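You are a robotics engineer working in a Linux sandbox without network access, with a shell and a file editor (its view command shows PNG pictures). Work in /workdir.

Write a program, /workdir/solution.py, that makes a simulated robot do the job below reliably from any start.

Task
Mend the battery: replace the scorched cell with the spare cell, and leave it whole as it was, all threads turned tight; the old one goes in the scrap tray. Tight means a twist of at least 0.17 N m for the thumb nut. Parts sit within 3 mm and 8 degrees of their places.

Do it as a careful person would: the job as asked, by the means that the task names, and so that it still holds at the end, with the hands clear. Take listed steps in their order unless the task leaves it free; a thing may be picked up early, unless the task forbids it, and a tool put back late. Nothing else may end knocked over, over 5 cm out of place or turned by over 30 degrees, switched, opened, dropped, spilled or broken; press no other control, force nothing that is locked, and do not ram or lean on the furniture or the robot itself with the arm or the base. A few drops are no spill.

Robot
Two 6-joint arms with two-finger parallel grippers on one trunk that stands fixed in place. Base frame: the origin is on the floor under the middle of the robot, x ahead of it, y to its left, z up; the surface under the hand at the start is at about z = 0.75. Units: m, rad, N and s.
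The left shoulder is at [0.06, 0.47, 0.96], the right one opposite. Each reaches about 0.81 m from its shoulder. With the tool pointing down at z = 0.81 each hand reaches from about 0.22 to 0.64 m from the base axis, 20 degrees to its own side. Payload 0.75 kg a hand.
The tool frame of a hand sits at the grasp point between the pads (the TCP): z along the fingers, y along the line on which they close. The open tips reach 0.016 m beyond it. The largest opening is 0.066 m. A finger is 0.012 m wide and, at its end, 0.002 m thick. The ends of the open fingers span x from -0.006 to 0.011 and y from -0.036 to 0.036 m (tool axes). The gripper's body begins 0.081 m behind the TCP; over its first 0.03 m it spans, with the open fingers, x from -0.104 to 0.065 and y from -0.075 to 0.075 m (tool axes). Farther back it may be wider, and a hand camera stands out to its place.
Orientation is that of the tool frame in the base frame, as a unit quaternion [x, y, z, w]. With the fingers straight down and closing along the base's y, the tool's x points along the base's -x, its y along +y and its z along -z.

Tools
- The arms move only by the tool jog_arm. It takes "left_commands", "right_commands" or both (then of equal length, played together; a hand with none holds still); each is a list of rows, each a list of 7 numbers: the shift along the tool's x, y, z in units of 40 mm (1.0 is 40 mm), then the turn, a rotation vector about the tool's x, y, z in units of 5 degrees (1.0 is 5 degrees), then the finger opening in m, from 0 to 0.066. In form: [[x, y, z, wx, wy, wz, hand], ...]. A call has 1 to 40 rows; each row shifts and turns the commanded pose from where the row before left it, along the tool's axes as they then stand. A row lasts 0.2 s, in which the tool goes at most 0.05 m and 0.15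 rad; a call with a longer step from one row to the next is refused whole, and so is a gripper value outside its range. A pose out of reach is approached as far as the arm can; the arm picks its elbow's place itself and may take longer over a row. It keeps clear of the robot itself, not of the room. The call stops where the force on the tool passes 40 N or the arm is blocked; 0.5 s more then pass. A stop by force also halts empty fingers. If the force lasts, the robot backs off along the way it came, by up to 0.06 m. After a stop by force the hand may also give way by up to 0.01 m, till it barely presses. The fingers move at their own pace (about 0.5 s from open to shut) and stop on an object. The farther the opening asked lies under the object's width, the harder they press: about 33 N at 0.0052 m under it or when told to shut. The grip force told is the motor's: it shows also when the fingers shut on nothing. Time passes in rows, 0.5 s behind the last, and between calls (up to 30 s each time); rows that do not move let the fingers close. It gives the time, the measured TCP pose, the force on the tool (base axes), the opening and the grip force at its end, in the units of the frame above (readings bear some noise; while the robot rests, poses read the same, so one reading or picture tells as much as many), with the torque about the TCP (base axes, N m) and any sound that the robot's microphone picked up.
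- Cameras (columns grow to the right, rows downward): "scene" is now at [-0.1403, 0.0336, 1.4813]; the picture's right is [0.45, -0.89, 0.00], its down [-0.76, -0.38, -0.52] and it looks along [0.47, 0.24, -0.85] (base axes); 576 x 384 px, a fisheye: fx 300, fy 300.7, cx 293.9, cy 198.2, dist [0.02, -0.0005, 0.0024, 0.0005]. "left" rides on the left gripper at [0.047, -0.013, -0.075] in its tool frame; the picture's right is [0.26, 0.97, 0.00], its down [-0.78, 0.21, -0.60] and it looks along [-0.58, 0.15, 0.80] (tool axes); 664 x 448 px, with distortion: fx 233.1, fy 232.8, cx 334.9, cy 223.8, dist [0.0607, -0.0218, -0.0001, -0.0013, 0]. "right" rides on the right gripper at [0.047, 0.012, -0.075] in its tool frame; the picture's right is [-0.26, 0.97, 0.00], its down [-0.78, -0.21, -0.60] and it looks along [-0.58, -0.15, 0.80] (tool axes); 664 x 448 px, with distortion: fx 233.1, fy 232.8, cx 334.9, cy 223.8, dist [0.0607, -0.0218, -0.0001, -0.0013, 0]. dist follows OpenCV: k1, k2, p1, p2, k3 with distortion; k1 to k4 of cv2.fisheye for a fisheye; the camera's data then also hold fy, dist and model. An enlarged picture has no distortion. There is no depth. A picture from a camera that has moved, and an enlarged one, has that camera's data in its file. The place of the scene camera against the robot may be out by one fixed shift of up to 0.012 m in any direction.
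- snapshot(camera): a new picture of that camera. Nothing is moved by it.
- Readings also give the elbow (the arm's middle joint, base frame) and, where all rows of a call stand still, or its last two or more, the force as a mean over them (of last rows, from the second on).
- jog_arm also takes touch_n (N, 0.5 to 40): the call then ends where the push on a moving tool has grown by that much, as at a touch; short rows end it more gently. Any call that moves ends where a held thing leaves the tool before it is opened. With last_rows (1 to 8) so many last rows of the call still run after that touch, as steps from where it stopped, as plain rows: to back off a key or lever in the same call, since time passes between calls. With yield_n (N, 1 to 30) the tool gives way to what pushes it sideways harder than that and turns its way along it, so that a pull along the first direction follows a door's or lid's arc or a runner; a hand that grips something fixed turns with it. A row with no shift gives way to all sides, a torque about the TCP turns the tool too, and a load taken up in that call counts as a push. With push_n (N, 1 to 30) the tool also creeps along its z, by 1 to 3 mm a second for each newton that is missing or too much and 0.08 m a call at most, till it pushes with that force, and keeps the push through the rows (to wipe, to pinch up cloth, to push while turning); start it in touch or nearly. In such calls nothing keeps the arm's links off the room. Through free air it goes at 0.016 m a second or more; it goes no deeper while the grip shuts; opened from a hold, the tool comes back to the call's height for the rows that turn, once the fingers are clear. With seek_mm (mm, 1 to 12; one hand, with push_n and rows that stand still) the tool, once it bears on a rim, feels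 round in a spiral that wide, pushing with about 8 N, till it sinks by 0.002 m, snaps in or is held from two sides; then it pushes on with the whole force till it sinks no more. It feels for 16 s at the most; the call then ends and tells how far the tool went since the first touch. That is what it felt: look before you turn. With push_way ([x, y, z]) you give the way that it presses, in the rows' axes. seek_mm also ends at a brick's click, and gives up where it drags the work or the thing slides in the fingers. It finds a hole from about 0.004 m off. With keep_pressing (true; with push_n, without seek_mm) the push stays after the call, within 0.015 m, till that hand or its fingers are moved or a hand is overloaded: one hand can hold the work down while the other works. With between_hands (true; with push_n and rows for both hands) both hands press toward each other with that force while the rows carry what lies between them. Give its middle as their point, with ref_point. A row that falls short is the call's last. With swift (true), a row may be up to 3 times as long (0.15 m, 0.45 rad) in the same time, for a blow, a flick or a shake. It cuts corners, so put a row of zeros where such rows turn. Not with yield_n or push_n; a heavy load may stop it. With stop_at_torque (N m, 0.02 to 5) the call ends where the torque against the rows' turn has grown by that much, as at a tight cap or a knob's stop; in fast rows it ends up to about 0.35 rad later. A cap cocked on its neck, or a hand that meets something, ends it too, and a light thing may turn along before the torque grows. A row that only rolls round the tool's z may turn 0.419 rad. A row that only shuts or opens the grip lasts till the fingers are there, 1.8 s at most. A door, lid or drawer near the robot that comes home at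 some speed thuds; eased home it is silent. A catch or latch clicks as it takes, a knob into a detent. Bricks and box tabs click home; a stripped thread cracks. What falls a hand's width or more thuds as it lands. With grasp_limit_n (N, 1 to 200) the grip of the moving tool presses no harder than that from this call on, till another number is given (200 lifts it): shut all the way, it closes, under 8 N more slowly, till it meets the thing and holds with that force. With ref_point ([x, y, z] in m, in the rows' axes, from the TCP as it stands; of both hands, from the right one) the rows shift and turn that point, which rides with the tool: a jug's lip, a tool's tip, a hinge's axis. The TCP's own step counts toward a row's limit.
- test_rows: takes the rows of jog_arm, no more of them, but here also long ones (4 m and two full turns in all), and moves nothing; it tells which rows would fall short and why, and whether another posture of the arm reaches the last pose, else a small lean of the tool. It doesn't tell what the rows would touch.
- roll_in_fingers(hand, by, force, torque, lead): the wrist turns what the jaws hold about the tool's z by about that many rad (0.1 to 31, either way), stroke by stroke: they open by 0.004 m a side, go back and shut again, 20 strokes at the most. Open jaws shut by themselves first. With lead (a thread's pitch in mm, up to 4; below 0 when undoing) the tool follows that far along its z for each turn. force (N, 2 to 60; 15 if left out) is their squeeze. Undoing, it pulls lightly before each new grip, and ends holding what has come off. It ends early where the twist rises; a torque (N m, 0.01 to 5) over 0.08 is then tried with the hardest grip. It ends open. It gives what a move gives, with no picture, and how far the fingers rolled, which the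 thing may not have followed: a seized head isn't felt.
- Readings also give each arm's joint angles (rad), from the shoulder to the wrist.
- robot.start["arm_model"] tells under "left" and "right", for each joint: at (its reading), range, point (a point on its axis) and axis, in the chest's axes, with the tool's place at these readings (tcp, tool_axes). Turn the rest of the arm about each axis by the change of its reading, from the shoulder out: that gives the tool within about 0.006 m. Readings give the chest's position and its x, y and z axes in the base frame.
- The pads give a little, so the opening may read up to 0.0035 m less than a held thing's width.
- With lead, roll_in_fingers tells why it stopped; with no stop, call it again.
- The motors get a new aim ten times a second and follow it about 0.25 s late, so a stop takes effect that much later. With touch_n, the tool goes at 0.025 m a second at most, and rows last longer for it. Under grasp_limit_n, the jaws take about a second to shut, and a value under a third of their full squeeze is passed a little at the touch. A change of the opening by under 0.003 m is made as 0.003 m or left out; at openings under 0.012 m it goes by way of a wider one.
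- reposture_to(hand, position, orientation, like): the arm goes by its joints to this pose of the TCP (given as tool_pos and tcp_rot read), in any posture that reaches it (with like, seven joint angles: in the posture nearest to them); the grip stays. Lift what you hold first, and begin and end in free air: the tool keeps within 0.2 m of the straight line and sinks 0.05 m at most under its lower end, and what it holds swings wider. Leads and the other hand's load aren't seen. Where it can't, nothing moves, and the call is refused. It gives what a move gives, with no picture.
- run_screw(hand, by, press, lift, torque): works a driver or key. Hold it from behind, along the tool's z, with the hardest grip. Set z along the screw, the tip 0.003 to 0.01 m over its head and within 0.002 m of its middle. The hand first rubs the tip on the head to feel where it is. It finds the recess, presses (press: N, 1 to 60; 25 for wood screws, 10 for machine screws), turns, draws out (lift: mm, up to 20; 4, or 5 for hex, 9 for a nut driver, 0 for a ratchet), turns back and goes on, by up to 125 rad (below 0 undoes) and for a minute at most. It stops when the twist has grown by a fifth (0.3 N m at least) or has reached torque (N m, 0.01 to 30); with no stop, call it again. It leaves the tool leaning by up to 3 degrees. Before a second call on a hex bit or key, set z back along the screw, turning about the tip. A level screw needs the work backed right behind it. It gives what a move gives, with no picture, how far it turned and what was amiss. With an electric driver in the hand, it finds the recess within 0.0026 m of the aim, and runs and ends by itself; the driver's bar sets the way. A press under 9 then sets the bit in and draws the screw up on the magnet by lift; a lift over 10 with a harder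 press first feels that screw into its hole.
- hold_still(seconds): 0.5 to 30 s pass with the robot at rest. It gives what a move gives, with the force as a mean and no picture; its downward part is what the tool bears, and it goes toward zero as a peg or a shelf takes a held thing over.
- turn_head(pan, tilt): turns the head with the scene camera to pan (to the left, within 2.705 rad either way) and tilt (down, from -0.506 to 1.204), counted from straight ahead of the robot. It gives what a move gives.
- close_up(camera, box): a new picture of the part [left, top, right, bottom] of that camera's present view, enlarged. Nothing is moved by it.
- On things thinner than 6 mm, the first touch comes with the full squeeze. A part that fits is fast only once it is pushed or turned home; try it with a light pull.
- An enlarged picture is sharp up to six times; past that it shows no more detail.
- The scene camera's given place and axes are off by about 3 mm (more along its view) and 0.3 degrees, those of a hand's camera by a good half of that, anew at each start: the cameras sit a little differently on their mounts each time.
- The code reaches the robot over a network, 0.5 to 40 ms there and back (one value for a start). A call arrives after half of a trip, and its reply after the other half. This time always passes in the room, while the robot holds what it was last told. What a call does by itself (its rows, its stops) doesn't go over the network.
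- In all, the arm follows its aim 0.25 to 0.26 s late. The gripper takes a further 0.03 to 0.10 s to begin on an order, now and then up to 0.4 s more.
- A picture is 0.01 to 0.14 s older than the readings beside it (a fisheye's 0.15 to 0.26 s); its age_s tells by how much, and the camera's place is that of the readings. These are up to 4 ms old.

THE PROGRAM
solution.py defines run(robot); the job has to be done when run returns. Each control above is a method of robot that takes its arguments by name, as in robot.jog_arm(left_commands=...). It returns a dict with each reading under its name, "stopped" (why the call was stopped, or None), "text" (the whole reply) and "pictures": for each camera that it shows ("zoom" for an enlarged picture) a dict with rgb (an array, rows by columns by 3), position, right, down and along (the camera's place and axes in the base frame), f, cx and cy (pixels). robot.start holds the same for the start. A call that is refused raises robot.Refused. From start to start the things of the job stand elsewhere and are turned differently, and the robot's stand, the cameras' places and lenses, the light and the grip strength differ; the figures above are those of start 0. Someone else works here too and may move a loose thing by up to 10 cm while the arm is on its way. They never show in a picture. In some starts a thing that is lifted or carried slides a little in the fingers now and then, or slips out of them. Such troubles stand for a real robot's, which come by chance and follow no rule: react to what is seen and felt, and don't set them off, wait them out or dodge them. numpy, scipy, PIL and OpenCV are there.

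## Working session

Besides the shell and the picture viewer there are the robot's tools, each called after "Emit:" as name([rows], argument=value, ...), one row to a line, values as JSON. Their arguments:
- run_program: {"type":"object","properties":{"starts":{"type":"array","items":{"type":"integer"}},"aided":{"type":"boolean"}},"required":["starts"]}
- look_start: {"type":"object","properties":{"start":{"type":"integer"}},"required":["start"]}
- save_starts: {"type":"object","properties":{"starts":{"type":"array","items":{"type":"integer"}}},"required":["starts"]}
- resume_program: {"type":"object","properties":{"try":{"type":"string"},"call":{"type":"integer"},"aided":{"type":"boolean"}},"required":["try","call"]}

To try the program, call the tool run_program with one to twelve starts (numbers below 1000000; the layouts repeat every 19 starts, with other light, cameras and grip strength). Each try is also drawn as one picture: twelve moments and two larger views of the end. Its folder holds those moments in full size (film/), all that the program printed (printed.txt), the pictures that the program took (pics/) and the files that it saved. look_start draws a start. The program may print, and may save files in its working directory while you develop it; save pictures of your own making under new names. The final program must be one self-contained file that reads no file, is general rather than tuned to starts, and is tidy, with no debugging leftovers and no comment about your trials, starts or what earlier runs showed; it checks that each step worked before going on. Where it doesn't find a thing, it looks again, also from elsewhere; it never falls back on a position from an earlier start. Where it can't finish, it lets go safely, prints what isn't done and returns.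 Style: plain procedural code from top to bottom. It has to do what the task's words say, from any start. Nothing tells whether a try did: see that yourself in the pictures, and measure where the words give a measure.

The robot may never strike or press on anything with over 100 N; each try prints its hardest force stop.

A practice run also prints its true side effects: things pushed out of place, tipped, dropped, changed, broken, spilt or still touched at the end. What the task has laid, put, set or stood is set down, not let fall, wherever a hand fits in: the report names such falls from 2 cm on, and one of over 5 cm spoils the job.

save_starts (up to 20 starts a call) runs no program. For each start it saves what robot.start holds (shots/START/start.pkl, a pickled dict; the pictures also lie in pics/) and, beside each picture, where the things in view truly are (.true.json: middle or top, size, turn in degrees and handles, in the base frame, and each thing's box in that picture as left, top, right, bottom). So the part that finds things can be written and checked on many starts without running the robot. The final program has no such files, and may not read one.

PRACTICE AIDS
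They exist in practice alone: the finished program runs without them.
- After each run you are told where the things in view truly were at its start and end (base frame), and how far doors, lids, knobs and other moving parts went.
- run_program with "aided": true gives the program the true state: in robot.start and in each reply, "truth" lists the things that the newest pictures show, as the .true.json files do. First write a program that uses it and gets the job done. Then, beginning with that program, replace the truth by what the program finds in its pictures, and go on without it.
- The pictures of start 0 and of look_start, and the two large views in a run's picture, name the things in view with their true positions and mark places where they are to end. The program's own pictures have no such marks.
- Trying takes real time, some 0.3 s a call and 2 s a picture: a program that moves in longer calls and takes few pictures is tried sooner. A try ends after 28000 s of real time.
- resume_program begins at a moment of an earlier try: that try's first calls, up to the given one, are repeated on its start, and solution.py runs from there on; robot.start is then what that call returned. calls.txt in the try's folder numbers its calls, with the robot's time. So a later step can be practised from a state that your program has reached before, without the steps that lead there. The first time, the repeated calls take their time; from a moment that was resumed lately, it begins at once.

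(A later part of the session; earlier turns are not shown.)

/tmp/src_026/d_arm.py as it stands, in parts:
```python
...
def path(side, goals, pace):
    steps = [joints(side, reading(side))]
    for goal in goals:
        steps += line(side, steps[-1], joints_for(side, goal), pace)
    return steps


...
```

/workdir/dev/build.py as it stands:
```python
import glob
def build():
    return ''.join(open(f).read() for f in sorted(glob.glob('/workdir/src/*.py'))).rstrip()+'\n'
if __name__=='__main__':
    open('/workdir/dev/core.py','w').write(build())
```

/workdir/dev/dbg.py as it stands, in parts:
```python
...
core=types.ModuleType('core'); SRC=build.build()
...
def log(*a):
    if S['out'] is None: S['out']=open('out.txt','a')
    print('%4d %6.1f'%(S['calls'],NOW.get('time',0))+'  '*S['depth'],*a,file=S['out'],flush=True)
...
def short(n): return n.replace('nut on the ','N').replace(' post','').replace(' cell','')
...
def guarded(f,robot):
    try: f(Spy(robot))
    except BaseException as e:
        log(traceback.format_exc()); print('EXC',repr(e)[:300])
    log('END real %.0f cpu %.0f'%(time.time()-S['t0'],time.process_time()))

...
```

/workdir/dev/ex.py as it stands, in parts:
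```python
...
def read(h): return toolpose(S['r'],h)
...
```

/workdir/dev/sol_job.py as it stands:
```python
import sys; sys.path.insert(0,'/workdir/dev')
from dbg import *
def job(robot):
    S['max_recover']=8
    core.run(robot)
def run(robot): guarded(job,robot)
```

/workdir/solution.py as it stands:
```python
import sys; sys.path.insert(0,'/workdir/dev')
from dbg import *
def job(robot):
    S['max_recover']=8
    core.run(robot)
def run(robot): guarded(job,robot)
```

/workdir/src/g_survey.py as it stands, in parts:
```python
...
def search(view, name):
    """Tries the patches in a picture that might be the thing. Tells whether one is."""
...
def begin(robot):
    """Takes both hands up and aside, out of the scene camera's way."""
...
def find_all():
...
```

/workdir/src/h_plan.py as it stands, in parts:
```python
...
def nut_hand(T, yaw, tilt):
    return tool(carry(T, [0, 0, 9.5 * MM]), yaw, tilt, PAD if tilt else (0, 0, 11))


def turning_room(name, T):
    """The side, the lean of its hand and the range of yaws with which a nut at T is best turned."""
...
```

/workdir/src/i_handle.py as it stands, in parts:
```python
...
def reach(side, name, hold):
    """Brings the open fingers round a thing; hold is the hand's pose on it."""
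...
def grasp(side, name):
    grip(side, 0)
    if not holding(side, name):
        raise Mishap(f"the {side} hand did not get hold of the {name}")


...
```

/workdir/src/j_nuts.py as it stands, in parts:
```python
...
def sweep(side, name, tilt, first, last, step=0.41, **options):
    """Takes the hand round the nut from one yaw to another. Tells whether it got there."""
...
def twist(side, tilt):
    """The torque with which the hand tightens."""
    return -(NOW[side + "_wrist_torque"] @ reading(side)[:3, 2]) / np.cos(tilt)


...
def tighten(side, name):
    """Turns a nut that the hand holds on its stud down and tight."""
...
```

Emit:
run_program(starts=[48,65,74,44,46,36,56,29,40,43,64,53])

```text
start 48: the program ran to its end; ended at 1101 s after 754 calls; force stops 0; side effects: none; picture: runs/028_start48/film.png
truly, at the start (base frame, m): lithium cell middle [0.45, -0.053, 0.798], turned -90.0 degrees; lithium cell middle [0.45, -0.091, 0.798], turned -90.0 degrees; spare cell middle [0.464, 0.154, 0.759], turned 180.0 degrees; lithium cell middle [0.45, -0.167, 0.798], turned -90.0 degrees; contact board middle [0.45, -0.11, 0.842], turned -90.0 degrees; pack cover middle [0.45, -0.11, 0.837], turned -90.0 degrees; thumb nut middle [0.45, -0.022, 0.848], turned -90.0 degrees; thumb nut middle [0.45, -0.198, 0.848], turned -90.0 degrees; scorched cell middle [0.45, -0.129, 0.798], turned -90.0 degrees; scrap top [0.403, 0.262, 0.754], turned -96.0 degrees; scrap tray middle [0.403, 0.262, 0.764], turned -96.0 degrees; battery pack holder middle [0.45, -0.11, 0.801], turned -90.0 degrees; repair board middle [0.43, -0.08, 0.76], turned -90.0 degrees; barrel power plug middle [0.62, 0.047, 0.761], turned -124.0 degrees; motor power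 cord middle [0.613, 0.242, 0.758]; barrel power jack middle [0.646, 0.029, 0.76], turned -124.0 degrees
truly, at the end (base frame, m): lithium cell middle [0.45, -0.047, 0.798], turned -89.0 degrees; lithium cell middle [0.45, -0.085, 0.798], turned -90.0 degrees; spare cell middle [0.451, -0.123, 0.798], turned 45.0 degrees; lithium cell middle [0.45, -0.161, 0.798], turned -89.0 degrees; contact board middle [0.451, -0.105, 0.842], turned -89.0 degrees; pack cover middle [0.451, -0.104, 0.837], turned -89.0 degrees; thumb nut middle [0.449, -0.016, 0.848], turned -76.0 degrees; thumb nut middle [0.451, -0.192, 0.848], turned -179.0 degrees; scorched cell middle [0.408, 0.258, 0.763], turned 174.0 degrees; scrap top [0.403, 0.262, 0.754], turned -96.0 degrees; scrap tray middle [0.403, 0.262, 0.764], turned -96.0 degrees; battery pack leaflet middle [0.442, -0.525, 0.883], turned -92.0 degrees; battery pack holder middle [0.45, -0.104, 0.801], turned -89.0 degrees

start 65: the program ran to its end; ended at 680 s after 533 calls; force stops 0; side effects: none; picture: runs/028_start65/film.png
truly, at the start (base frame, m): spare cell middle [0.317, 0.079, 0.788], turned 47.0 degrees; contact board middle [0.4, -0.01, 0.842], turned -90.0 degrees; pack cover middle [0.4, -0.01, 0.837], turned -90.0 degrees; thumb nut middle [0.4, 0.078, 0.848], turned -90.0 degrees; thumb nut middle [0.4, -0.098, 0.848], turned -90.0 degrees; scrap top [0.331, 0.344, 0.754], turned -78.0 degrees; battery pack holder middle [0.4, -0.01, 0.801], turned -90.0 degrees; repair board middle [0.38, 0.02, 0.76], turned -90.0 degrees; scrap tray middle [0.331, 0.344, 0.764], turned -78.0 degrees; table tennis ball middle [0.637, -0.08, 0.816], turned -90.0 degrees; small plastic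 cup middle [0.637, -0.08, 0.774], turned -90.0 degrees; yellow link wire middle [0.631, 0.006, 0.755]; motor power cord middle [0.563, 0.342, 0.758]; white return wire middle [0.638, 0.028, 0.754]; barrel power jack middle [0.596, 0.129, 0.76], turned -124.0 degrees; battery pack leaflet middle [0.395, -0.467, 0.883], turned -91.0 degrees
truly, at the end (base frame, m): contact board middle [0.398, -0.009, 0.842], turned -89.0 degrees; pack cover middle [0.398, -0.009, 0.837], turned -89.0 degrees; thumb nut middle [0.397, 0.079, 0.848], turned -27.0 degrees; thumb nut middle [0.401, -0.097, 0.848], turned -106.0 degrees; scorched cell middle [0.329, 0.337, 0.763], turned -168.0 degrees; scrap top [0.331, 0.344, 0.754], turned -78.0 degrees; battery pack leaflet middle [0.395, -0.467, 0.883], turned -91.0 degrees; scrap tray middle [0.331, 0.344, 0.764], turned -78.0 degrees

start 74: the program ran to its end; ended at 1268 s after 949 calls; force stops 0; side effects: none; picture: runs/028_start74/film.png
truly, at the start (base frame, m): spare cell middle [0.39, 0.052, 0.782], turned -13.0 degrees; contact board middle [0.5, -0.11, 0.842], turned -90.0 degrees; pack cover middle [0.5, -0.11, 0.837], turned -90.0 degrees; thumb nut middle [0.5, -0.022, 0.848], turned -90.0 degrees; thumb nut middle [0.5, -0.198, 0.848], turned -90.0 degrees; scrap top [0.476, 0.214, 0.754], turned -79.0 degrees; battery pack leaflet middle [0.484, -0.579, 0.883], turned -91.0 degrees; scrap tray middle [0.476, 0.214, 0.764], turned -79.0 degrees; cleaning cloth middle [0.45, -0.918, 0.753], its own corners [[0.342, -0.827, 0.756], [0.357, -1.025, 0.754], [0.556, -1.009, 0.753], [0.541, -0.81, 0.753]], 100% lying open; repair board middle [0.48, -0.08, 0.76], turned -90.0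 degrees; battery pack holder middle [0.5, -0.11, 0.801], turned -90.0 degrees; barrel power plug middle [0.67, 0.047, 0.761], turned -124.0 degrees
truly, at the end (base frame, m): lithium cell middle [0.51, -0.037, 0.798], turned -93.0 degrees; lithium cell middle [0.509, -0.075, 0.798], turned -92.0 degrees; spare cell middle [0.508, -0.113, 0.798], turned 12.0 degrees; lithium cell middle [0.506, -0.15, 0.798], turned -92.0 degrees; contact board middle [0.508, -0.093, 0.842], turned -92.0 degrees; pack cover middle [0.508, -0.093, 0.837], turned -92.0 degrees; thumb nut middle [0.511, -0.006, 0.848], turned -104.0 degrees; thumb nut middle [0.505, -0.182, 0.848], turned -100.0 degrees; scorched cell middle [0.477, 0.215, 0.763], turned 13.0 degrees; scrap top [0.476, 0.214, 0.754], turned -79.0 degrees; scrap tray middle [0.476, 0.214, 0.764], turned -79.0 degrees; battery pack leaflet middle [0.484, -0.579, 0.883], turned -91.0 degrees

start 44: the program ran to its end; ended at 635 s after 532 calls; force stops 0; side effects: none; picture: runs/028_start44/film.png
truly, at the start (base frame, m): spare cell middle [0.419, -0.296, 0.782], turned -159.0 degrees; contact board middle [0.35, -0.16, 0.842], turned -90.0 degrees; pack cover middle [0.35, -0.16, 0.837], turned -90.0 degrees; thumb nut middle [0.35, -0.072, 0.848], turned -90.0 degrees; thumb nut middle [0.35, -0.248, 0.848], turned -90.0 degrees; scrap top [0.331, 0.215, 0.754], turned -77.0 degrees; repair board middle [0.33, -0.13, 0.76], turned -90.0 degrees; battery pack holder middle [0.35, -0.16, 0.801], turned -90.0 degrees; barrel power plug middle [0.52, -0.003, 0.761], turned -124.0 degrees; barrel power jack middle [0.546, -0.021, 0.76], turned -124.0 degrees; taped wire joint middle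 [0.541, -0.054, 0.755], turned -104.0 degrees; scrap tray middle [0.331, 0.215, 0.764], turned -77.0 degrees; red spare wire middle [0.58, -0.016, 0.759]; orange extension wire middle [0.584, -0.017, 0.76]; brown extension wire middle [0.585, -0.019, 0.76]; motor power cord middle [0.513, 0.192, 0.758]
truly, at the end (base frame, m): contact board middle [0.354, -0.16, 0.842], turned -87.0 degrees; pack cover middle [0.354, -0.16, 0.837], turned -87.0 degrees; thumb nut middle [0.35, -0.071, 0.848], turned 23.0 degrees; thumb nut middle [0.358, -0.247, 0.848], turned 34.0 degrees; scorched cell middle [0.336, 0.215, 0.763], turned -167.0 degrees; scrap top [0.332, 0.215, 0.754], turned -77.0 degrees; battery pack leaflet middle [0.312, -0.584, 0.883], turned -83.0 degrees; scrap tray middle [0.332, 0.215, 0.764], turned -77.0 degrees; battery pack holder middle [0.354, -0.159, 0.801], turned -87.0 degrees; repair board middle [0.331, -0.129, 0.76], turned -90.0 degrees; table tennis ball middle [0.587, -0.23, 0.816], turned -90.0 degrees; motor power cord middle [0.513, 0.192, 0.758]; motor power adapter middle [0.597, 0.394, 0.799], turned -90.0 degrees
truly, parts that move: bench power switch turns from -10 (shut) to 10 (open) degrees: 10 at the start, 10 to 10 on the way, 10 at the end

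start 46: the program ran to its end; ended at 634 s after 528 calls; force stops 0; side effects: none; picture: runs/028_start46/film.png
truly, at the start (base frame, m): lithium cell middle [0.4, 0.009, 0.798], turned -90.0 degrees; spare cell middle [0.317, 0.079, 0.788], turned 47.0 degrees; lithium cell middle [0.4, -0.067, 0.798], turned -90.0 degrees; contact board middle [0.4, -0.01, 0.842], turned -90.0 degrees; pack cover middle [0.4, -0.01, 0.837], turned -90.0 degrees; thumb nut middle [0.4, 0.078, 0.848], turned -90.0 degrees; thumb nut middle [0.4, -0.098, 0.848], turned -90.0 degrees; scorched cell middle [0.4, -0.029, 0.798], turned -90.0 degrees; scrap top [0.331, 0.344, 0.754], turned -78.0 degrees; battery pack holder middle [0.4, -0.01, 0.801], turned -90.0 degrees; repair board middle [0.38, 0.02, 0.76], turned -90.0 degrees; scrap tray middle [0.331, 0.344, 0.764], turned -78.0 degrees; table tennis ball middle [0.637, -0.08, 0.816], turned -90.0 degrees; barrel power plug middle [0.57, 0.147, 0.761], turned -124.0 degrees
truly, at the end (base frame, m): contact board middle [0.4, -0.008, 0.842], turned -88.0 degrees; pack cover middle [0.399, -0.008, 0.837], turned -88.0 degrees; thumb nut middle [0.397, 0.079, 0.848], turned -20.0 degrees; thumb nut middle [0.402, -0.096, 0.848], turned -70.0 degrees; scorched cell middle [0.334, 0.345, 0.763], turned 12.0 degrees; scrap top [0.332, 0.344, 0.754], turned -78.0 degrees; battery pack leaflet middle [0.394, -0.467, 0.883], turned -91.0 degrees; scrap tray middle [0.332, 0.344, 0.764], turned -78.0 degrees

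start 36: the program ran to its end; ended at 1209 s after 861 calls; force stops 0; side effects: none; picture: runs/028_start36/film.png
truly, at the start (base frame, m): lithium cell middle [0.5, -0.053, 0.798], turned -90.0 degrees; lithium cell middle [0.5, -0.091, 0.798], turned -90.0 degrees; spare cell middle [0.39, 0.052, 0.782], turned -13.0 degrees; lithium cell middle [0.5, -0.167, 0.798], turned -90.0 degrees; contact board middle [0.5, -0.11, 0.842], turned -90.0 degrees; pack cover middle [0.5, -0.11, 0.837], turned -90.0 degrees; thumb nut middle [0.5, -0.022, 0.848], turned -90.0 degrees; thumb nut middle [0.5, -0.198, 0.848], turned -90.0 degrees; scorched cell middle [0.5, -0.129, 0.798], turned -90.0 degrees; scrap top [0.476, 0.214, 0.754], turned -79.0 degrees; scrap tray middle [0.476, 0.214, 0.764], turned -79.0 degrees; repair board middle [0.48, -0.08, 0.76], turned -90.0 degrees; motor power cord middle [0.663, 0.242, 0.758]; battery pack holder middle [0.5, -0.11, 0.801], turned -90.0 degrees; barrel power plug middle [0.67, 0.047, 0.761], turned -124.0 degrees; barrel power jack middle [0.696, 0.029, 0.76], turned -124.0 degrees
truly, at the end (base frame, m): spare cell middle [0.485, -0.127, 0.798], turned 18.0 degrees; lithium cell middle [0.49, -0.164, 0.798], turned -82.0 degrees; contact board middle [0.481, -0.108, 0.842], turned -82.0 degrees; pack cover middle [0.482, -0.108, 0.837], turned -82.0 degrees; thumb nut middle [0.47, -0.021, 0.848], turned -165.0 degrees; thumb nut middle [0.494, -0.195, 0.848], turned -166.0 degrees; scorched cell middle [0.479, 0.211, 0.763], turned 11.0 degrees; scrap top [0.476, 0.214, 0.754], turned -79.0 degrees; battery pack leaflet middle [0.484, -0.579, 0.883], turned -91.0 degrees; scrap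 tray middle [0.476, 0.214, 0.764], turned -79.0 degrees; battery pack holder middle [0.482, -0.108, 0.801], turned -82.0 degrees
truly, parts that move: bench power switch turns from -10 (shut) to 10 (open) degrees: 10 at the start, 10 to 10 on the way, 10 at the end; motor shaft turns from 0 (shut) to 360 (open) degrees: 0 at the start, 0 to 0 on the way, 0 at the end

start 56: the program ran to its end; ended at 1051 s after 694 calls; force stops 0; side effects: none; picture: runs/028_start56/film.png
truly, at the start (base frame, m): lithium cell middle [0.45, -0.053, 0.798], turned -90.0 degrees; lithium cell middle [0.45, -0.091, 0.798], turned -90.0 degrees; spare cell middle [0.389, 0.035, 0.788], turned 174.0 degrees; lithium cell middle [0.45, -0.167, 0.798], turned -90.0 degrees; contact board middle [0.45, -0.11, 0.842], turned -90.0 degrees; pack cover middle [0.45, -0.11, 0.837], turned -90.0 degrees; thumb nut middle [0.45, -0.022, 0.848], turned -90.0 degrees; thumb nut middle [0.45, -0.198, 0.848], turned -90.0 degrees; scorched cell middle [0.45, -0.129, 0.798], turned -90.0 degrees; scrap top [0.453, 0.252, 0.754], turned -86.0 degrees; battery pack holder middle [0.45, -0.11, 0.801], turned -90.0 degrees; scrap tray middle [0.453, 0.252, 0.764], turned -86.0 degrees; repair board middle [0.43, -0.08, 0.76], turned -90.0 degrees; barrel power plug middle [0.62, 0.047, 0.761], turned -124.0 degrees; motor power cord middle [0.613, 0.242, 0.758]; barrel power jack middle [0.646, 0.029, 0.76], turned -124.0 degrees
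truly, at the end (base frame, m): spare cell middle [0.448, -0.122, 0.798], turned -164.0 degrees; lithium cell middle [0.449, -0.16, 0.798], turned -87.0 degrees; contact board middle [0.447, -0.104, 0.842], turned -87.0 degrees; pack cover middle [0.447, -0.104, 0.837], turned -87.0 degrees; thumb nut middle [0.441, -0.016, 0.848], turned -77.0 degrees; thumb nut middle [0.451, -0.191, 0.848], turned -173.0 degrees; scorched cell middle [0.45, 0.25, 0.763], turned -177.0 degrees; scrap top [0.453, 0.251, 0.754], turned -86.0 degrees; battery pack leaflet middle [0.436, -0.552, 0.883], turned -84.0 degrees; scrap tray middle [0.453, 0.251, 0.764], turned -86.0 degrees; battery pack holder middle [0.446, -0.104, 0.801], turned -87.0 degrees

start 29: the program ran to its end; ended at 1120 s after 787 calls; force stops 0; side effects: none; picture: runs/028_start29/film.png
truly, at the start (base frame, m): lithium cell middle [0.45, -0.053, 0.798], turned -90.0 degrees; lithium cell middle [0.45, -0.091, 0.798], turned -90.0 degrees; spare cell middle [0.464, 0.154, 0.759], turned 180.0 degrees; lithium cell middle [0.45, -0.167, 0.798], turned -90.0 degrees; contact board middle [0.45, -0.11, 0.842], turned -90.0 degrees; pack cover middle [0.45, -0.11, 0.837], turned -90.0 degrees; thumb nut middle [0.45, -0.022, 0.848], turned -90.0 degrees; thumb nut middle [0.45, -0.198, 0.848], turned -90.0 degrees; scorched cell middle [0.45, -0.129, 0.798], turned -90.0 degrees; scrap top [0.403, 0.262, 0.754], turned -96.0 degrees; scrap tray middle [0.403, 0.262, 0.764], turned -96.0 degrees; repair board middle [0.43, -0.08, 0.76], turned -90.0 degrees; battery pack holder middle [0.45, -0.11, 0.801], turned -90.0 degrees; barrel power plug middle [0.62, 0.047, 0.761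], turned -124.0 degrees; motor power cord middle [0.613, 0.242, 0.758]; barrel power jack middle [0.646, 0.029, 0.76], turned -124.0 degrees
truly, at the end (base frame, m): lithium cell middle [0.443, -0.05, 0.798], turned -85.0 degrees; lithium cell middle [0.446, -0.087, 0.798], turned -85.0 degrees; spare cell middle [0.45, -0.125, 0.798], turned -70.0 degrees; lithium cell middle [0.453, -0.163, 0.798], turned -85.0 degrees; contact board middle [0.448, -0.106, 0.842], turned -85.0 degrees; pack cover middle [0.448, -0.106, 0.837], turned -85.0 degrees; thumb nut middle [0.44, -0.019, 0.848], turned -55.0 degrees; thumb nut middle [0.455, -0.194, 0.848], turned 176.0 degrees; scorched cell middle [0.404, 0.259, 0.763], turned 174.0 degrees; scrap top [0.403, 0.262, 0.754], turned -96.0 degrees; battery pack leaflet middle [0.442, -0.525, 0.883], turned -92.0 degrees; scrap tray middle [0.403, 0.262, 0.764], turned -96.0 degrees; battery pack holder middle [0.448, -0.106, 0.801], turned -85.0 degrees; repair board middle [0.433, -0.078, 0.76], turned -90.0 degrees

start 40: the program ran to its end; ended at 1064 s after 707 calls; force stops 0; side effects: none; picture: runs/028_start40/film.png
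truly, at the start (base frame, m): lithium cell middle [0.45, -0.041, 0.798], turned -90.0 degrees; spare cell middle [0.452, 0.113, 0.788], turned 121.0 degrees; lithium cell middle [0.45, -0.117, 0.798], turned -90.0 degrees; contact board middle [0.45, -0.06, 0.842], turned -90.0 degrees; pack cover middle [0.45, -0.06, 0.837], turned -90.0 degrees; thumb nut middle [0.45, 0.028, 0.848], turned -90.0 degrees; thumb nut middle [0.45, -0.148, 0.848], turned -90.0 degrees; scorched cell middle [0.45, -0.079, 0.798], turned -90.0 degrees; scrap top [0.375, 0.27, 0.754], turned -96.0 degrees; scrap tray middle [0.375, 0.27, 0.764], turned -96.0 degrees; battery pack leaflet middle [0.429, -0.467, 0.883], turned -96.0 degrees; repair board middle [0.43, -0.03, 0.76], turned -90.0 degrees; cleaning cloth middle [0.4, -0.868, 0.753], its own corners [[0.292, -0.777, 0.756], [0.307, -0.975, 0.754], [0.506, -0.959, 0.753], [0.491, -0.76, 0.753]], 100% lying open; battery pack holder middle [0.45, -0.06, 0.801], turned -90.0 degrees; bench scale tare button middle [0.574, -0.715, 0.769], slid to -0.0 (shut 0.0, open 0.002); barrel power plug middle [0.62, 0.097, 0.761], turned -124.0 degrees
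truly, at the end (base frame, m): lithium cell middle [0.457, -0.117, 0.798], turned -92.0 degrees; contact board middle [0.46, -0.06, 0.842], turned -92.0 degrees; pack cover middle [0.46, -0.06, 0.837], turned -92.0 degrees; thumb nut middle [0.462, 0.028, 0.848], turned 14.0 degrees; thumb nut middle [0.456, -0.148, 0.848], turned -108.0 degrees; scorched cell middle [0.375, 0.269, 0.763], turned 174.0 degrees; scrap top [0.375, 0.27, 0.754], turned -96.0 degrees; battery pack leaflet middle [0.429, -0.467, 0.883], turned -96.0 degrees; scrap tray middle [0.375, 0.27, 0.764], turned -96.0 degrees
truly, parts that move: bench scale tare button slides from 0 (shut) to 2 (open) mm: -0 at the start, -0 to -0 on the way, -0 at the end

start 43: the program ran to its end; ended at 1118 s after 776 calls; force stops 0; side effects: none; picture: runs/028_start43/film.png
truly, at the start (base frame, m): lithium cell middle [0.45, -0.003, 0.798], turned -90.0 degrees; lithium cell middle [0.45, -0.041, 0.798], turned -90.0 degrees; spare cell middle [0.462, 0.115, 0.788], turned -81.0 degrees; lithium cell middle [0.45, -0.117, 0.798], turned -90.0 degrees; contact board middle [0.45, -0.06, 0.842], turned -90.0 degrees; pack cover middle [0.45, -0.06, 0.837], turned -90.0 degrees; thumb nut middle [0.45, 0.028, 0.848], turned -90.0 degrees; thumb nut middle [0.45, -0.148, 0.848], turned -90.0 degrees; scorched cell middle [0.45, -0.079, 0.798], turned -90.0 degrees; scrap top [0.397, 0.284, 0.754], turned -99.0 degrees; scrap tray middle [0.397, 0.284, 0.764], turned -99.0 degrees; battery pack holder middle [0.45, -0.06, 0.801], turned -90.0 degrees; repair board middle [0.43, -0.03, 0.76], turned -90.0 degrees; barrel power plug middle [0.62, 0.097, 0.761], turned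 -124.0 degrees; motor power cord middle [0.613, 0.292, 0.758]; barrel power jack middle [0.646, 0.079, 0.76], turned -124.0 degrees
truly, at the end (base frame, m): lithium cell middle [0.462, -0.117, 0.798], turned -88.0 degrees; contact board middle [0.46, -0.059, 0.842], turned -88.0 degrees; pack cover middle [0.46, -0.059, 0.837], turned -88.0 degrees; thumb nut middle [0.457, 0.029, 0.848], turned 11.0 degrees; thumb nut middle [0.463, -0.147, 0.848], turned -76.0 degrees; scorched cell middle [0.391, 0.283, 0.763], turned 172.0 degrees; scrap top [0.398, 0.284, 0.754], turned -98.0 degrees; battery pack leaflet middle [0.435, -0.468, 0.883], turned -87.0 degrees; scrap tray middle [0.398, 0.284, 0.764], turned -98.0 degrees

start 64: the program ran to its end; ended at 733 s after 596 calls; force stops 0; side effects: none; picture: runs/028_start64/film.png
truly, at the start (base frame, m): lithium cell middle [0.45, 0.047, 0.798], turned -90.0 degrees; lithium cell middle [0.45, 0.009, 0.798], turned -90.0 degrees; spare cell middle [0.549, 0.19, 0.761], turned -93.0 degrees; lithium cell middle [0.45, -0.067, 0.798], turned -90.0 degrees; contact board middle [0.45, -0.01, 0.842], turned -90.0 degrees; pack cover middle [0.45, -0.01, 0.837], turned -90.0 degrees; thumb nut middle [0.45, 0.078, 0.848], turned -90.0 degrees; thumb nut middle [0.45, -0.098, 0.848], turned -90.0 degrees; scorched cell middle [0.45, -0.029, 0.798], turned -90.0 degrees; scrap top [0.391, 0.352, 0.754], turned -121.0 degrees; scrap tray middle [0.391, 0.352, 0.764], turned -121.0 degrees; battery pack holder middle [0.45, -0.01, 0.801], turned -90.0 degrees; repair board middle [0.43, 0.02, 0.76], turned -90.0 degrees; motor power cord middle [0.613, 0.342, 0.758]; barrel power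 plug middle [0.62, 0.147, 0.761], turned -124.0 degrees; barrel power jack middle [0.646, 0.129, 0.76], turned -124.0 degrees
truly, at the end (base frame, m): contact board middle [0.451, -0.007, 0.842], turned -88.0 degrees; pack cover middle [0.451, -0.007, 0.837], turned -88.0 degrees; thumb nut middle [0.448, 0.08, 0.848], turned 22.0 degrees; thumb nut middle [0.454, -0.096, 0.848], turned 29.0 degrees; scorched cell middle [0.389, 0.35, 0.763], turned -30.0 degrees; scrap top [0.391, 0.352, 0.754], turned -121.0 degrees; battery pack leaflet middle [0.409, -0.465, 0.883], turned -86.0 degrees; scrap tray middle [0.391, 0.352, 0.764], turned -121.0 degrees
truly, parts that move: bench power switch turns from -10 (shut) to 10 (open) degrees: 10 at the start, 10 to 10 on the way, 10 at the end
Trouble: the spare cell slipped out.

start 53: the program ran to its end; ended at 718 s after 585 calls; force stops 0; side effects: none; picture: runs/028_start53/film.png
truly, at the start (base frame, m): spare cell middle [0.451, -0.023, 0.759], turned -91.0 degrees; contact board middle [0.35, -0.16, 0.842], turned -90.0 degrees; pack cover middle [0.35, -0.16, 0.837], turned -90.0 degrees; thumb nut middle [0.35, -0.072, 0.848], turned -90.0 degrees; thumb nut middle [0.35, -0.248, 0.848], turned -90.0 degrees; scrap top [0.252, 0.208, 0.754], turned -76.0 degrees; battery pack holder middle [0.35, -0.16, 0.801], turned -90.0 degrees; repair board middle [0.33, -0.13, 0.76], turned -90.0 degrees; scrap tray middle [0.252, 0.208, 0.764], turned -76.0 degrees; table tennis ball middle [0.587, -0.23, 0.816], turned -90.0 degrees; barrel power plug middle [0.52, -0.003, 0.761], turned -125.0 degrees; small plastic cup middle [0.587, -0.23, 0.774], turned -90.0 degrees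; barrel power jack middle [0.546, -0.021, 0.76], turned -125.0 degrees; motor power cord middle [0.513, 0.192, 0.758]; yellow link wire middle [0.581, -0.144, 0.755]; taped wire joint middle [0.541, -0.054, 0.755], turned -104.0 degrees
truly, at the end (base frame, m): lithium cell middle [0.347, -0.104, 0.798], turned -88.0 degrees; lithium cell middle [0.349, -0.141, 0.798], turned -88.0 degrees; spare cell middle [0.35, -0.179, 0.798], turned 50.0 degrees; lithium cell middle [0.351, -0.217, 0.798], turned -88.0 degrees; contact board middle [0.35, -0.16, 0.842], turned -88.0 degrees; pack cover middle [0.35, -0.16, 0.837], turned -88.0 degrees; thumb nut middle [0.346, -0.072, 0.848], turned 21.0 degrees; thumb nut middle [0.352, -0.248, 0.848], turned -138.0 degrees; scorched cell middle [0.249, 0.209, 0.763], turned 13.0 degrees; scrap top [0.252, 0.208, 0.754], turned -76.0 degrees; scrap tray middle [0.252, 0.208, 0.764], turned -76.0 degrees; battery pack leaflet middle [0.28, -0.592, 0.883], turned -90.0 degrees; battery pack holder middle [0.349, -0.16, 0.801], turned -88.0 degrees; repair board middle [0.331, -0.13, 0.76], turned -90.0 degrees; motor power cord middle [0.513, 0.192, 0.758]; table tennis ball middle [0.587, -0.23, 0.816], turned -90.0 degrees
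truly, parts that move: bench power switch turns from -10 (shut) to 10 (open) degrees: 10 at the start, 10 to 10 on the way, 10 at the end; motor shaft turns from 0 (shut) to 360 (open) degrees: 0 at the start, 0 to 0 on the way, 0 at the end
Trouble: the right arm was stopped on its way: stopped in row 10 (right hand): the held thing left the tool; the commanded pose is now the measured one.
```

```bash
cd /workdir; cp -r src /tmp/src_028; for r in runs/028_*; do echo "$r: $(cat $r/printed.txt | tr '\n' ' ' | cut -c1-200) | $(grep -c RECOVER $r/out.txt) $(grep END $r/out.txt)"; done; for r in 64 53; do echo == $r; n=$(grep -n PRINT runs/028_start$r/out.txt | head -1 | cut -d: -f1); sed -n "$((n-8)),$((n+16))p" runs/028_start$r/out.txt | sed 's/  */ /g' | cut -c1-210; done
```

```text
runs/028_start29:  | 0  787 1120.1 END real 2471 cpu 92
runs/028_start36:  | 0  861 1208.8 END real 2684 cpu 84
runs/028_start40:  | 0  707 1063.6 END real 2290 cpu 86
runs/028_start43:  | 0  776 1117.6 END real 2408 cpu 89
runs/028_start44:  | 0  532  635.1 END real 1440 cpu 72
runs/028_start46:  | 0  528  633.7 END real 1407 cpu 69
runs/028_start48:  | 0  754 1100.7 END real 2443 cpu 97
runs/028_start53: Trouble: the right arm was stopped on its way: stopped in row 10 (right hand): the held thing left the tool; the commanded pose is now the measured one.  | 1  585  718.0 END real 1630 cpu 95
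runs/028_start56:  | 0  694 1051.2 END real 2269 cpu 74
runs/028_start64: Trouble: the spare cell slipped out.  | 1  596  733.3 END real 1590 cpu 96
runs/028_start65:  | 0  533  679.6 END real 1473 cpu 70
runs/028_start74:  | 0  949 1268.4 END real 2726 cpu 90
== 64
 311 381.3 look#83 left d [ 0. 0. 0.2 0.2 -0. -0. ] | mat 131/131 holder 28/28 Nred 55/62 spare 133/136
 312 383.2 move left 2 miss [-0.6 0.9 -1.9 0.3 0.4 0.3] F [-2.4 1.9 3.1] Tz 0.01 gap 33.0 {'pace': 0.008}
 314 383.2 look#84 left d [-0.2 -0.5 -0.1 0.1 0.1 -0. ] spare[-0. -0.1 -0.2 -0.6 1.2 0.1] | mat 121/123 holder 11/11 Nred 57/58 spare 195/201
 315 384.4 move left 1 miss [-0.4 -0.3 -0.2 0.3 -0. 0.2] F [-12.4 6.8 1.7] Tz -0.01 gap 33.0 {'pace': 0.01}
 317 386.3 grip left 0 F [-1.5 0.5 0. ] Tz -0.02 gap 16.9
 317 386.3 LIFT spare cell
 318 386.3 STOPPED jog_arm stopped in row 5 (left hand): the held thing left the tool; the commanded pose is now the measured one
 318 388.2 move left 1 miss [ 1.3 -1.3 -5. -0. 0.2 -0.2] F [-4.2 2. -0.8] Tz 0.03 gap 0.0 {'pace': 0.008, 'touching': True}
 318 388.2 PRINT Trouble: the spare cell slipped out.
 318 388.2 RECOVER
 319 389.1 grip left 0.015 F [ 2.9 -0.9 0.4] Tz 0.02 gap 15.1
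 319 389.1 travel left (256.6 332.3 1090.0 yaw -35 lean -0 q [-35 -8 93 3 96 -1])
 320 393.9 move left 5 miss [-2.2 0.4 -0.2 -0.2 -0.6 0.1] F [ 1.4 -0.6 -4. ] Tz 0.01 gap 15.1 
 322 393.9 guess#85 mat True (419.7 23.5 756.0 | z-axis az 166 pol 0.0, x az 0.6) mat 279/287 TRIED 271/288
 322 393.9 guess#86 holder True (441.4 -5.6 756.0 | z-axis az -25 pol 0.0, x az 1.0) holder 658/783 first 84/100 second 28/38 fourth 28/39 TRIED 798/959
 322 393.9 guess#87 board True (294.7 19.7 750.0 | z-axis az -57 pol 0.0, x az 0.7) board 15/43 cover 131/133 TRIED 145/175
 323 393.9 guess#88 nut on the red post True (371.9 169.8 756.0 | z-axis az -58 pol 0.0, x az -124.4) Nred 60/60 TRIED 60/60 59/60
 324 393.9 guess#89 nut on the black post True (368.9 -96.2 756.0 | z-axis az 175 pol 0.0, x az 153.4) Nblack 61/61 TRIED 61/61 61/61
 324 393.9 guess#90 tray True (375.6 352.6 750.0 | z-axis az -16 pol 0.0, x az 59.7) tray 46/46 TRIED 46/46
 325 393.9 guess#91 spare cell False (0.0 0.0 9000.0 | z-axis az 90 pol 0.0, x az -0.0) TRIED 0/107 0/112
 326 393.9 guess#92 spare cell True (447.0 157.2 766.5 | z-axis az 44 pol 91.4, x az -136.0) spare 131/141 TRIED 9/160 8/129 131/141 50/167 140/141
 326 393.9 PLAN spare cell 1 left from (462.8 172.3 776.9 yaw -136 lean -40 q [-24 69 49 -34 83 122]) to mat (364.5 -4.5 810.0 yaw 150 lean 51 q [-66 50 87 98 27 57]) False cpu 4.8
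 326 393.9 REACH left spare cell
 326 393.9 travel left (462.8 172.3 816.9 yaw -136 lean -40 q [-24 65 49 -34 86 120])
 327 405.1 move left 5 miss [ 1.6 1.2 1.9 -0.2 -0.6 0.2] F [-14.2 5.9 2.4] Tz -0.02 gap 66.0 
== 53
 181 231.1 grip right 0 F [-0.5 -0.9 -0.3] Tz 0.02 gap 24.8
 181 231.1 LIFT board
 182 232.8 move right 1 miss [-0.5 -1.6 -3. -0.3 0.2 -0.2] F [ 0. -0.7 -6.6] Tz -0.00 gap 24.8 {'pace': 0.008, 'touching': True}
 185 232.8 look#47 right d [-1.4 0.2 -0.2 0.1 -0.3 0.1] board[-0.1 0.2 -0.2 0. -0.8 -0. ] | mat 101/103 holder 283/299 board 48/48 cover 89/95 Nblack 61/61
 185 232.8 SET_DOWN right board mat
 185 232.8 travel right (486.2 -190.1 799.9 yaw 1 lean 1 q [33 52 67 3 60 35])
 186 232.8 STOPPED jog_arm stopped in row 10 (right hand): the held thing left the tool; the commanded pose is now the measured one
 186 236.6 move right 5 miss [ 0.2 1.1 65.6 0.1 0.2 0. ] F [-3.1 -1.3 -1. ] Tz 0.01 gap 0.0 
 186 236.6 PRINT Trouble: the right arm was stopped on its way: stopped in row 10 (right hand): the held thing left the tool; the commanded pose is now the measured one.
 186 236.6 RECOVER
 187 237.5 grip right 0.015 F [2.1 1.3 1.1] Tz -0.01 gap 15.0
 187 237.5 travel right (256.6 -332.3 1090.0 yaw 35 lean -0 q [ 36 -13 97 2 94 4])
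 188 242.1 move right 5 miss [-1.3 -4.8 1.2 -0.1 -0.6 -0.2] F [ 3. 0.7 -2.6] Tz -0.01 gap 15.0 
 190 242.1 guess#48 mat True (334.8 -129.7 756.0 | z-axis az 63 pol 0.0, x az 0.4) mat 289/335 TRIED 285/333
 190 242.1 guess#49 holder True (354.0 -161.1 756.0 | z-axis az 136 pol 0.0, x az -0.2) holder 664/713 first 80/104 second 28/37 third 0/104 fourth 30/37 TRIED 812/995
 191 242.1 guess#50 nut on the red post True (285.7 20.3 756.0 | z-axis az -94 pol 0.0, x az -138.1) Nred 61/61 TRIED 61/61 60/61
 192 242.1 guess#51 nut on the black post True (281.6 -249.5 756.0 | z-axis az 112 pol 0.0, x az 173.7) Nblack 61/61 TRIED 61/61 60/61
 192 242.1 guess#52 tray True (255.1 206.1 750.0 | z-axis az 85 pol 0.0, x az 103.7) tray 47/48 TRIED 47/48
 193 242.1 guess#53 spare cell True (454.7 -25.2 758.5 | z-axis az -1 pol 90.7, x az 106.6) spare 124/139 TRIED 124/139 135/139
 193 242.1 guess#54 board False (0.0 0.0 9000.0 | z-axis az 90 pol 0.0, x az -0.0) TRIED 4/154 2/155
 193 242.1 guess#55 board True (476.0 -183.6 750.0 | z-axis az -169 pol 0.0, x az 0.7) board 9/35 cover 122/127 TRIED 131/162
 193 242.1 CHECKPOINT take_off_the_lid calls 193
 193 242.1 STEP find_scorched
 196 242.1 CHECKPOINT find_scorched calls 196
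 196 242.1 STEP scrap_the_old_cell
```

```bash
cd /workdir && cat > dev/tw.py <<'E'
import sys,glob,re,numpy as np
for run in sorted(glob.glob('/workdir/runs/%s_*'%sys.argv[1])):
    L=open(run+'/out.txt').read().split('\n'); cur=None; out=[]
    for l in L:
        if 'TIGHTEN' in l: cur=[]; out.append(cur)
        if 'RELEASE' in l: cur=None
        m=re.search(r'sweep (-?\d+) (-?\d+) -> (-?\d+).*Tz (-?[\d.]+) gap ([\d.]+) h (-?[\d.]+)',l)
        if m and cur is not None: cur.append([float(x) for x in m.groups()]+['stop_at' in l])
    for c in out:
        c=np.array(c); held=c[(c[:,4]<26)]; tw=-held[:,3]/np.cos(np.radians(held[:,0]))
        k=np.flatnonzero(held[:,6]>0)[-1]
        print(run[-7:],'tilt %3d'%c[0,0],'free median %.2f range %.2f..%.2f'%(np.median(tw[:k]),tw[:k].min(),tw[:k].max()),'end',np.round(tw[k:],2))
E
python dev/tw.py 028
```

```text
start29 tilt   0 free median 0.06 range 0.03..0.12 end [-0.11  0.16  0.24  0.29  0.36]
start29 tilt -20 free median -0.06 range -0.12..-0.01 end [-0.11  0.26  0.26  0.18  0.17  0.36]
start36 tilt   0 free median 0.04 range -0.00..0.08 end [-0.17  0.24  0.2   0.21  0.31  0.28  0.39]
start36 tilt -30 free median 0.03 range -0.12..0.18 end [-0.06  0.15  0.22  0.23  0.27  0.36]
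start40 tilt   0 free median 0.03 range -0.01..0.07 end [-0.16  0.23  0.28  0.35]
start40 tilt -20 free median 0.07 range -0.11..0.12 end [-0.07  0.17  0.27  0.11  0.12  0.32  0.33]
start43 tilt   0 free median 0.05 range 0.03..0.07 end [-0.21  0.28  0.36]
start43 tilt -15 free median 0.01 range -0.07..0.06 end [-0.14  0.3   0.33]
start44 tilt   0 free median 0.04 range -0.03..0.08 end [-0.19  0.17  0.28  0.28  0.31  0.41]
start44 tilt   0 free median 0.04 range 0.02..0.08 end [-0.16  0.21  0.28  0.33]
start46 tilt   0 free median 0.04 range -0.00..0.07 end [-0.18  0.23  0.2   0.31  0.29  0.33]
start46 tilt   0 free median 0.07 range 0.04..0.11 end [-0.18  0.23  0.31  0.32  0.39]
start48 tilt   0 free median 0.07 range 0.02..0.11 end [-0.18  0.23  0.28  0.31  0.34]
start48 tilt -25 free median -0.04 range -0.09..0.00 end [-0.11  0.17  0.19  0.21  0.26  0.39]
start53 tilt   0 free median 0.07 range -0.03..0.09 end [-0.2   0.17  0.26  0.34]
start53 tilt   0 free median 0.03 range 0.00..0.05 end [-0.17  0.19  0.28  0.35]
start56 tilt   0 free median 0.05 range 0.01..0.07 end [-0.2   0.19  0.24  0.29  0.28  0.12  0.38]
start56 tilt -20 free median 0.00 range -0.04..0.11 end [-0.07  0.17  0.06  0.16  0.16  0.28  0.32]
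start64 tilt   0 free median 0.06 range 0.05..0.09 end [-0.17  0.12  0.22  0.25  0.29  0.34]
start64 tilt   0 free median 0.06 range 0.02..0.11 end [-0.17  0.19  0.28  0.29  0.38]
start65 tilt   0 free median 0.03 range 0.02..0.10 end [-0.2   0.26  0.34]
start65 tilt   0 free median 0.05 range 0.01..0.08 end [-0.15  0.21  0.22  0.33]
start74 tilt   0 free median 0.04 range -0.02..0.07 end [-0.17  0.21  0.24  0.31  0.36]
start74 tilt -35 free median 0.13 range -0.02..0.22 end [0.05 0.05 0.06 0.11 0.05 0.23 0.28 0.23 0.4 ]
```

```bash
cd /workdir && cat > dev/sol_break.py <<'E'
import sys; sys.path.insert(0,'/workdir/dev')
from dbg import *
def job(robot):
    core.begin(robot); core.find_all()
    for nut in NUTS:
        for cycle in range(4):
            side,tilt,low,high=core.turning_room(nut,at(nut))
            core.reach(side,nut,inv(at(nut))@core.nut_hand(at(nut),low,tilt)); core.grasp(side,nut)
            tw=[]
            for k in range(16):
                core.sweep(side,nut,tilt,low+k*2.5*DEG,low+(k+1)*2.5*DEG); tw.append(-core.twist(side,tilt))
            log('BREAK',short(nut),cycle,'tilt %.0f'%(tilt/DEG),' '.join('%d'%round(100*t) for t in tw))
            core.sweep(side,nut,tilt,low+40*DEG,high)
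            core.tighten(side,nut)
def run(robot): guarded(job,robot)
E
cp dev/sol_break.py solution.py
```

```text
(no output)
```

Emit:
run_program(starts=[74,56,44])

```text
start 74: the program ran to its end; ended at 456 s after 361 calls; force stops 0; side effects: none; picture: runs/029_start74/film.png
truly, at the start (base frame, m): spare cell middle [0.39, 0.052, 0.782], turned -13.0 degrees; contact board middle [0.5, -0.11, 0.842], turned -90.0 degrees; pack cover middle [0.5, -0.11, 0.837], turned -90.0 degrees; thumb nut middle [0.5, -0.022, 0.848], turned -90.0 degrees; thumb nut middle [0.5, -0.198, 0.848], turned -90.0 degrees; scrap top [0.476, 0.214, 0.754], turned -79.0 degrees; battery pack leaflet middle [0.484, -0.579, 0.883], turned -91.0 degrees; scrap tray middle [0.476, 0.214, 0.764], turned -79.0 degrees; cleaning cloth middle [0.45, -0.918, 0.753], its own corners [[0.342, -0.827, 0.756], [0.357, -1.025, 0.754], [0.556, -1.009, 0.753], [0.541, -0.81, 0.753]], 100% lying open; repair board middle [0.48, -0.08, 0.76], turned -90.0 degrees; battery pack holder middle [0.5, -0.11, 0.801], turned -90.0 degrees; barrel power plug middle [0.67, 0.047, 0.761], turned -124.0 degrees
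truly, at the end (base frame, m): lithium cell middle [0.497, -0.051, 0.798], turned -89.0 degrees; lithium cell middle [0.498, -0.089, 0.798], turned -89.0 degrees; spare cell middle [0.39, 0.052, 0.782], turned -13.0 degrees; lithium cell middle [0.5, -0.165, 0.798], turned -89.0 degrees; contact board middle [0.498, -0.108, 0.842], turned -89.0 degrees; pack cover middle [0.498, -0.108, 0.837], turned -89.0 degrees; thumb nut middle [0.496, -0.02, 0.848], turned -123.0 degrees; thumb nut middle [0.5, -0.196, 0.848], turned -113.0 degrees; scorched cell middle [0.499, -0.127, 0.798], turned -89.0 degrees; scrap top [0.476, 0.214, 0.754], turned -79.0 degrees; battery pack holder middle [0.498, -0.108, 0.801], turned -89.0 degrees; repair board middle [0.481, -0.079, 0.76], turned -90.0 degrees; table tennis ball middle [0.737, -0.18, 0.816], turned -90.0 degrees; small plastic cup middle [0.737, -0.18, 0.774], turned -90.0 degrees; yellow link wire middle [0.731, -0.094, 0.755]; white return wire middle [0.738, -0.072, 0.754]

start 56: the program ran to its end; ended at 445 s after 335 calls; force stops 0; side effects: none; picture: runs/029_start56/film.png
truly, at the start (base frame, m): lithium cell middle [0.45, -0.053, 0.798], turned -90.0 degrees; lithium cell middle [0.45, -0.091, 0.798], turned -90.0 degrees; spare cell middle [0.389, 0.035, 0.788], turned 174.0 degrees; lithium cell middle [0.45, -0.167, 0.798], turned -90.0 degrees; contact board middle [0.45, -0.11, 0.842], turned -90.0 degrees; pack cover middle [0.45, -0.11, 0.837], turned -90.0 degrees; thumb nut middle [0.45, -0.022, 0.848], turned -90.0 degrees; thumb nut middle [0.45, -0.198, 0.848], turned -90.0 degrees; scorched cell middle [0.45, -0.129, 0.798], turned -90.0 degrees; scrap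 top [0.453, 0.252, 0.754], turned -86.0 degrees; battery pack holder middle [0.45, -0.11, 0.801], turned -90.0 degrees; scrap tray middle [0.453, 0.252, 0.764], turned -86.0 degrees; repair board middle [0.43, -0.08, 0.76], turned -90.0 degrees; barrel power plug middle [0.62, 0.047, 0.761], turned -124.0 degrees; motor power cord middle [0.613, 0.242, 0.758]; barrel power jack middle [0.646, 0.029, 0.76], turned -124.0 degrees
truly, at the end (base frame, m): lithium cell middle [0.446, -0.052, 0.798], turned -89.0 degrees; lithium cell middle [0.447, -0.09, 0.798], turned -89.0 degrees; spare cell middle [0.391, 0.036, 0.788], turned 174.0 degrees; lithium cell middle [0.449, -0.165, 0.798], turned -89.0 degrees; contact board middle [0.448, -0.109, 0.842], turned -89.0 degrees; pack cover middle [0.448, -0.109, 0.837], turned -89.0 degrees; thumb nut middle [0.446, -0.021, 0.848], turned -120.0 degrees; thumb nut middle [0.45, -0.197, 0.848], turned -120.0 degrees; scorched cell middle [0.448, -0.127, 0.798], turned -89.0 degrees; scrap top [0.453, 0.252, 0.754], turned -86.0 degrees; battery pack holder middle [0.448, -0.109, 0.801], turned -89.0 degrees; repair board middle [0.432, -0.079, 0.76], turned -90.0 degrees; table tennis ball middle [0.687, -0.18, 0.816], turned -90.0 degrees; small plastic cup middle [0.687, -0.18, 0.774], turned -90.0 degrees; yellow link wire middle [0.681, -0.094, 0.755]; white return wire middle [0.688, -0.072, 0.754]

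start 44: the program ran to its end; ended at 420 s after 314 calls; force stops 0; side effects: none; picture: runs/029_start44/film.png
truly, at the start (base frame, m): spare cell middle [0.419, -0.296, 0.782], turned -159.0 degrees; contact board middle [0.35, -0.16, 0.842], turned -90.0 degrees; pack cover middle [0.35, -0.16, 0.837], turned -90.0 degrees; thumb nut middle [0.35, -0.072, 0.848], turned -90.0 degrees; thumb nut middle [0.35, -0.248, 0.848], turned -90.0 degrees; scrap top [0.331, 0.215, 0.754], turned -77.0 degrees; repair board middle [0.33, -0.13, 0.76], turned -90.0 degrees; battery pack holder middle [0.35, -0.16, 0.801], turned -90.0 degrees; barrel power plug middle [0.52, -0.003, 0.761], turned -124.0 degrees; barrel power jack middle [0.546, -0.021, 0.76], turned -124.0 degrees; taped wire joint middle [0.541, -0.054, 0.755], turned -104.0 degrees; scrap tray middle [0.331, 0.215, 0.764], turned -77.0 degrees; red spare wire middle [0.58, -0.016, 0.759]; orange extension wire middle [0.584, -0.017, 0.76]; brown extension wire middle [0.585, -0.019, 0.76]; motor power cord middle [0.513, 0.192, 0.758]
truly, at the end (base frame, m): lithium cell middle [0.348, -0.104, 0.798], turned -89.0 degrees; lithium cell middle [0.348, -0.142, 0.798], turned -89.0 degrees; spare cell middle [0.419, -0.296, 0.782], turned -159.0 degrees; lithium cell middle [0.349, -0.218, 0.798], turned -89.0 degrees; contact board middle [0.348, -0.161, 0.842], turned -89.0 degrees; pack cover middle [0.348, -0.161, 0.837], turned -89.0 degrees; thumb nut middle [0.347, -0.073, 0.848], turned -119.0 degrees; thumb nut middle [0.349, -0.249, 0.848], turned -116.0 degrees; scorched cell middle [0.348, -0.18, 0.798], turned -89.0 degrees; scrap top [0.331, 0.215, 0.754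], turned -77.0 degrees; battery pack holder middle [0.348, -0.161, 0.801], turned -89.0 degrees; repair board middle [0.33, -0.13, 0.76], turned -90.0 degrees; table tennis ball middle [0.587, -0.23, 0.816], turned -90.0 degrees; small plastic cup middle [0.587, -0.23, 0.774], turned -90.0 degrees; yellow link wire middle [0.581, -0.144, 0.755]; white return wire middle [0.588, -0.123, 0.754]
truly, parts that move: bench power switch turns from -10 (shut) to 10 (open) degrees: 10 at the start, 10 to 10 on the way, 10 at the end
```

```bash
cd /workdir && cp dev/sol_job.py solution.py; grep -h BREAK runs/029_*/out.txt | sed 's/  */ /g' | cut -d' ' -f4-; python dev/tw.py 029 2>&1 | cut -c1-130 | head -26
```

```text
BREAK Nred 0 tilt 0 9 7 5 4 12 8 5 6 7 9 4 4 4 0 7 4
BREAK Nred 1 tilt 0 30 24 29 26 24 23 21 19 20 13 17 17 14 10 9 10
BREAK Nred 2 tilt 0 25 31 24 20 23 20 20 14 13 9 13 9 7 12 9 2
BREAK Nred 3 tilt 0 23 31 23 23 24 22 21 18 14 11 7 11 5 6 1 5
BREAK Nblack 0 tilt 0 7 6 8 3 10 2 6 2 8 1 1 -3 0 0 0 5
BREAK Nblack 1 tilt 0 33 34 24 25 25 25 19 13 18 5 5 15 8 8 2 5
BREAK Nblack 2 tilt 0 18 26 23 19 16 6 17 13 7 4 15 1 10 2 -2 -2
BREAK Nblack 3 tilt 0 28 19 23 19 17 12 15 6 8 12 13 10 4 11 10 5
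BREAK Nred 0 tilt -20 10 12 4 1 11 -5 9 -3 8 -13 -5 8 -7 2 6 -8
BREAK Nred 1 tilt -20 24 24 23 28 22 17 15 12 0 3 7 6 8 10 -6 1
BREAK Nred 2 tilt -25 21 22 18 13 23 22 16 26 16 4 21 -2 16 2 -1 6
BREAK Nred 3 tilt -25 15 21 32 25 20 30 15 16 9 14 9 10 3 4 -6 2
BREAK Nblack 0 tilt 0 9 6 13 9 8 2 6 9 4 6 2 7 8 10 10 4
BREAK Nblack 1 tilt 0 26 25 25 19 20 17 13 11 11 13 8 8 13 4 9 7
BREAK Nblack 2 tilt 0 25 25 24 24 18 16 14 12 9 10 13 2 8 8 9 6
BREAK Nblack 3 tilt 0 23 22 28 17 18 19 14 12 11 4 13 4 2 12 8 3
BREAK Nred 0 tilt -30 1 -8 -5 10 10 -10 7 -7 -9 -6 2 10 4 4 2 5
BREAK Nred 1 tilt -35 26 37 30 33 27 20 19 1 18 4 3 4 4 6 -1 6
BREAK Nred 2 tilt -30 19 27 19 12 12 17 24 28 24 23 10 21 16 17 20 16
BREAK Nred 3 tilt -30 8 15 19 6 20 8 14 10 14 4 2 -4 -6 2 -3 6
BREAK Nblack 0 tilt 0 3 1 4 3 2 9 6 6 6 5 5 7 6 5 -2 4
BREAK Nblack 1 tilt 0 20 23 15 18 14 10 14 11 8 10 11 11 4 5 5 9
BREAK Nblack 2 tilt 0 25 23 20 15 14 11 13 16 11 8 7 10 5 3 3 5
BREAK Nblack 3 tilt 0 32 26 23 20 14 13 17 14 8 12 10 7 5 8 5 9
  return _methods._mean(a, axis=axis, dtype=dtype,
  ret = ret.dtype.type(ret / rcount)
start44 tilt   0 free median 0.09 range 0.09..0.09 end [-0.23  0.28  0.3   0.41]
Traceback (most recent call last):
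  File "/workdir/dev/tw.py", line 12, in <module>
    print(run[-7:],'tilt %3d'%c[0,0],'free median %.2f range %.2f..%.2f'%(np.median(tw[:k]),tw[:k].min(),tw[:k].max()),'end',np.ro
                                                                                            ~~~~~~~~~~^^
ValueError: zero-size array to reduction operation minimum which has no identity
```

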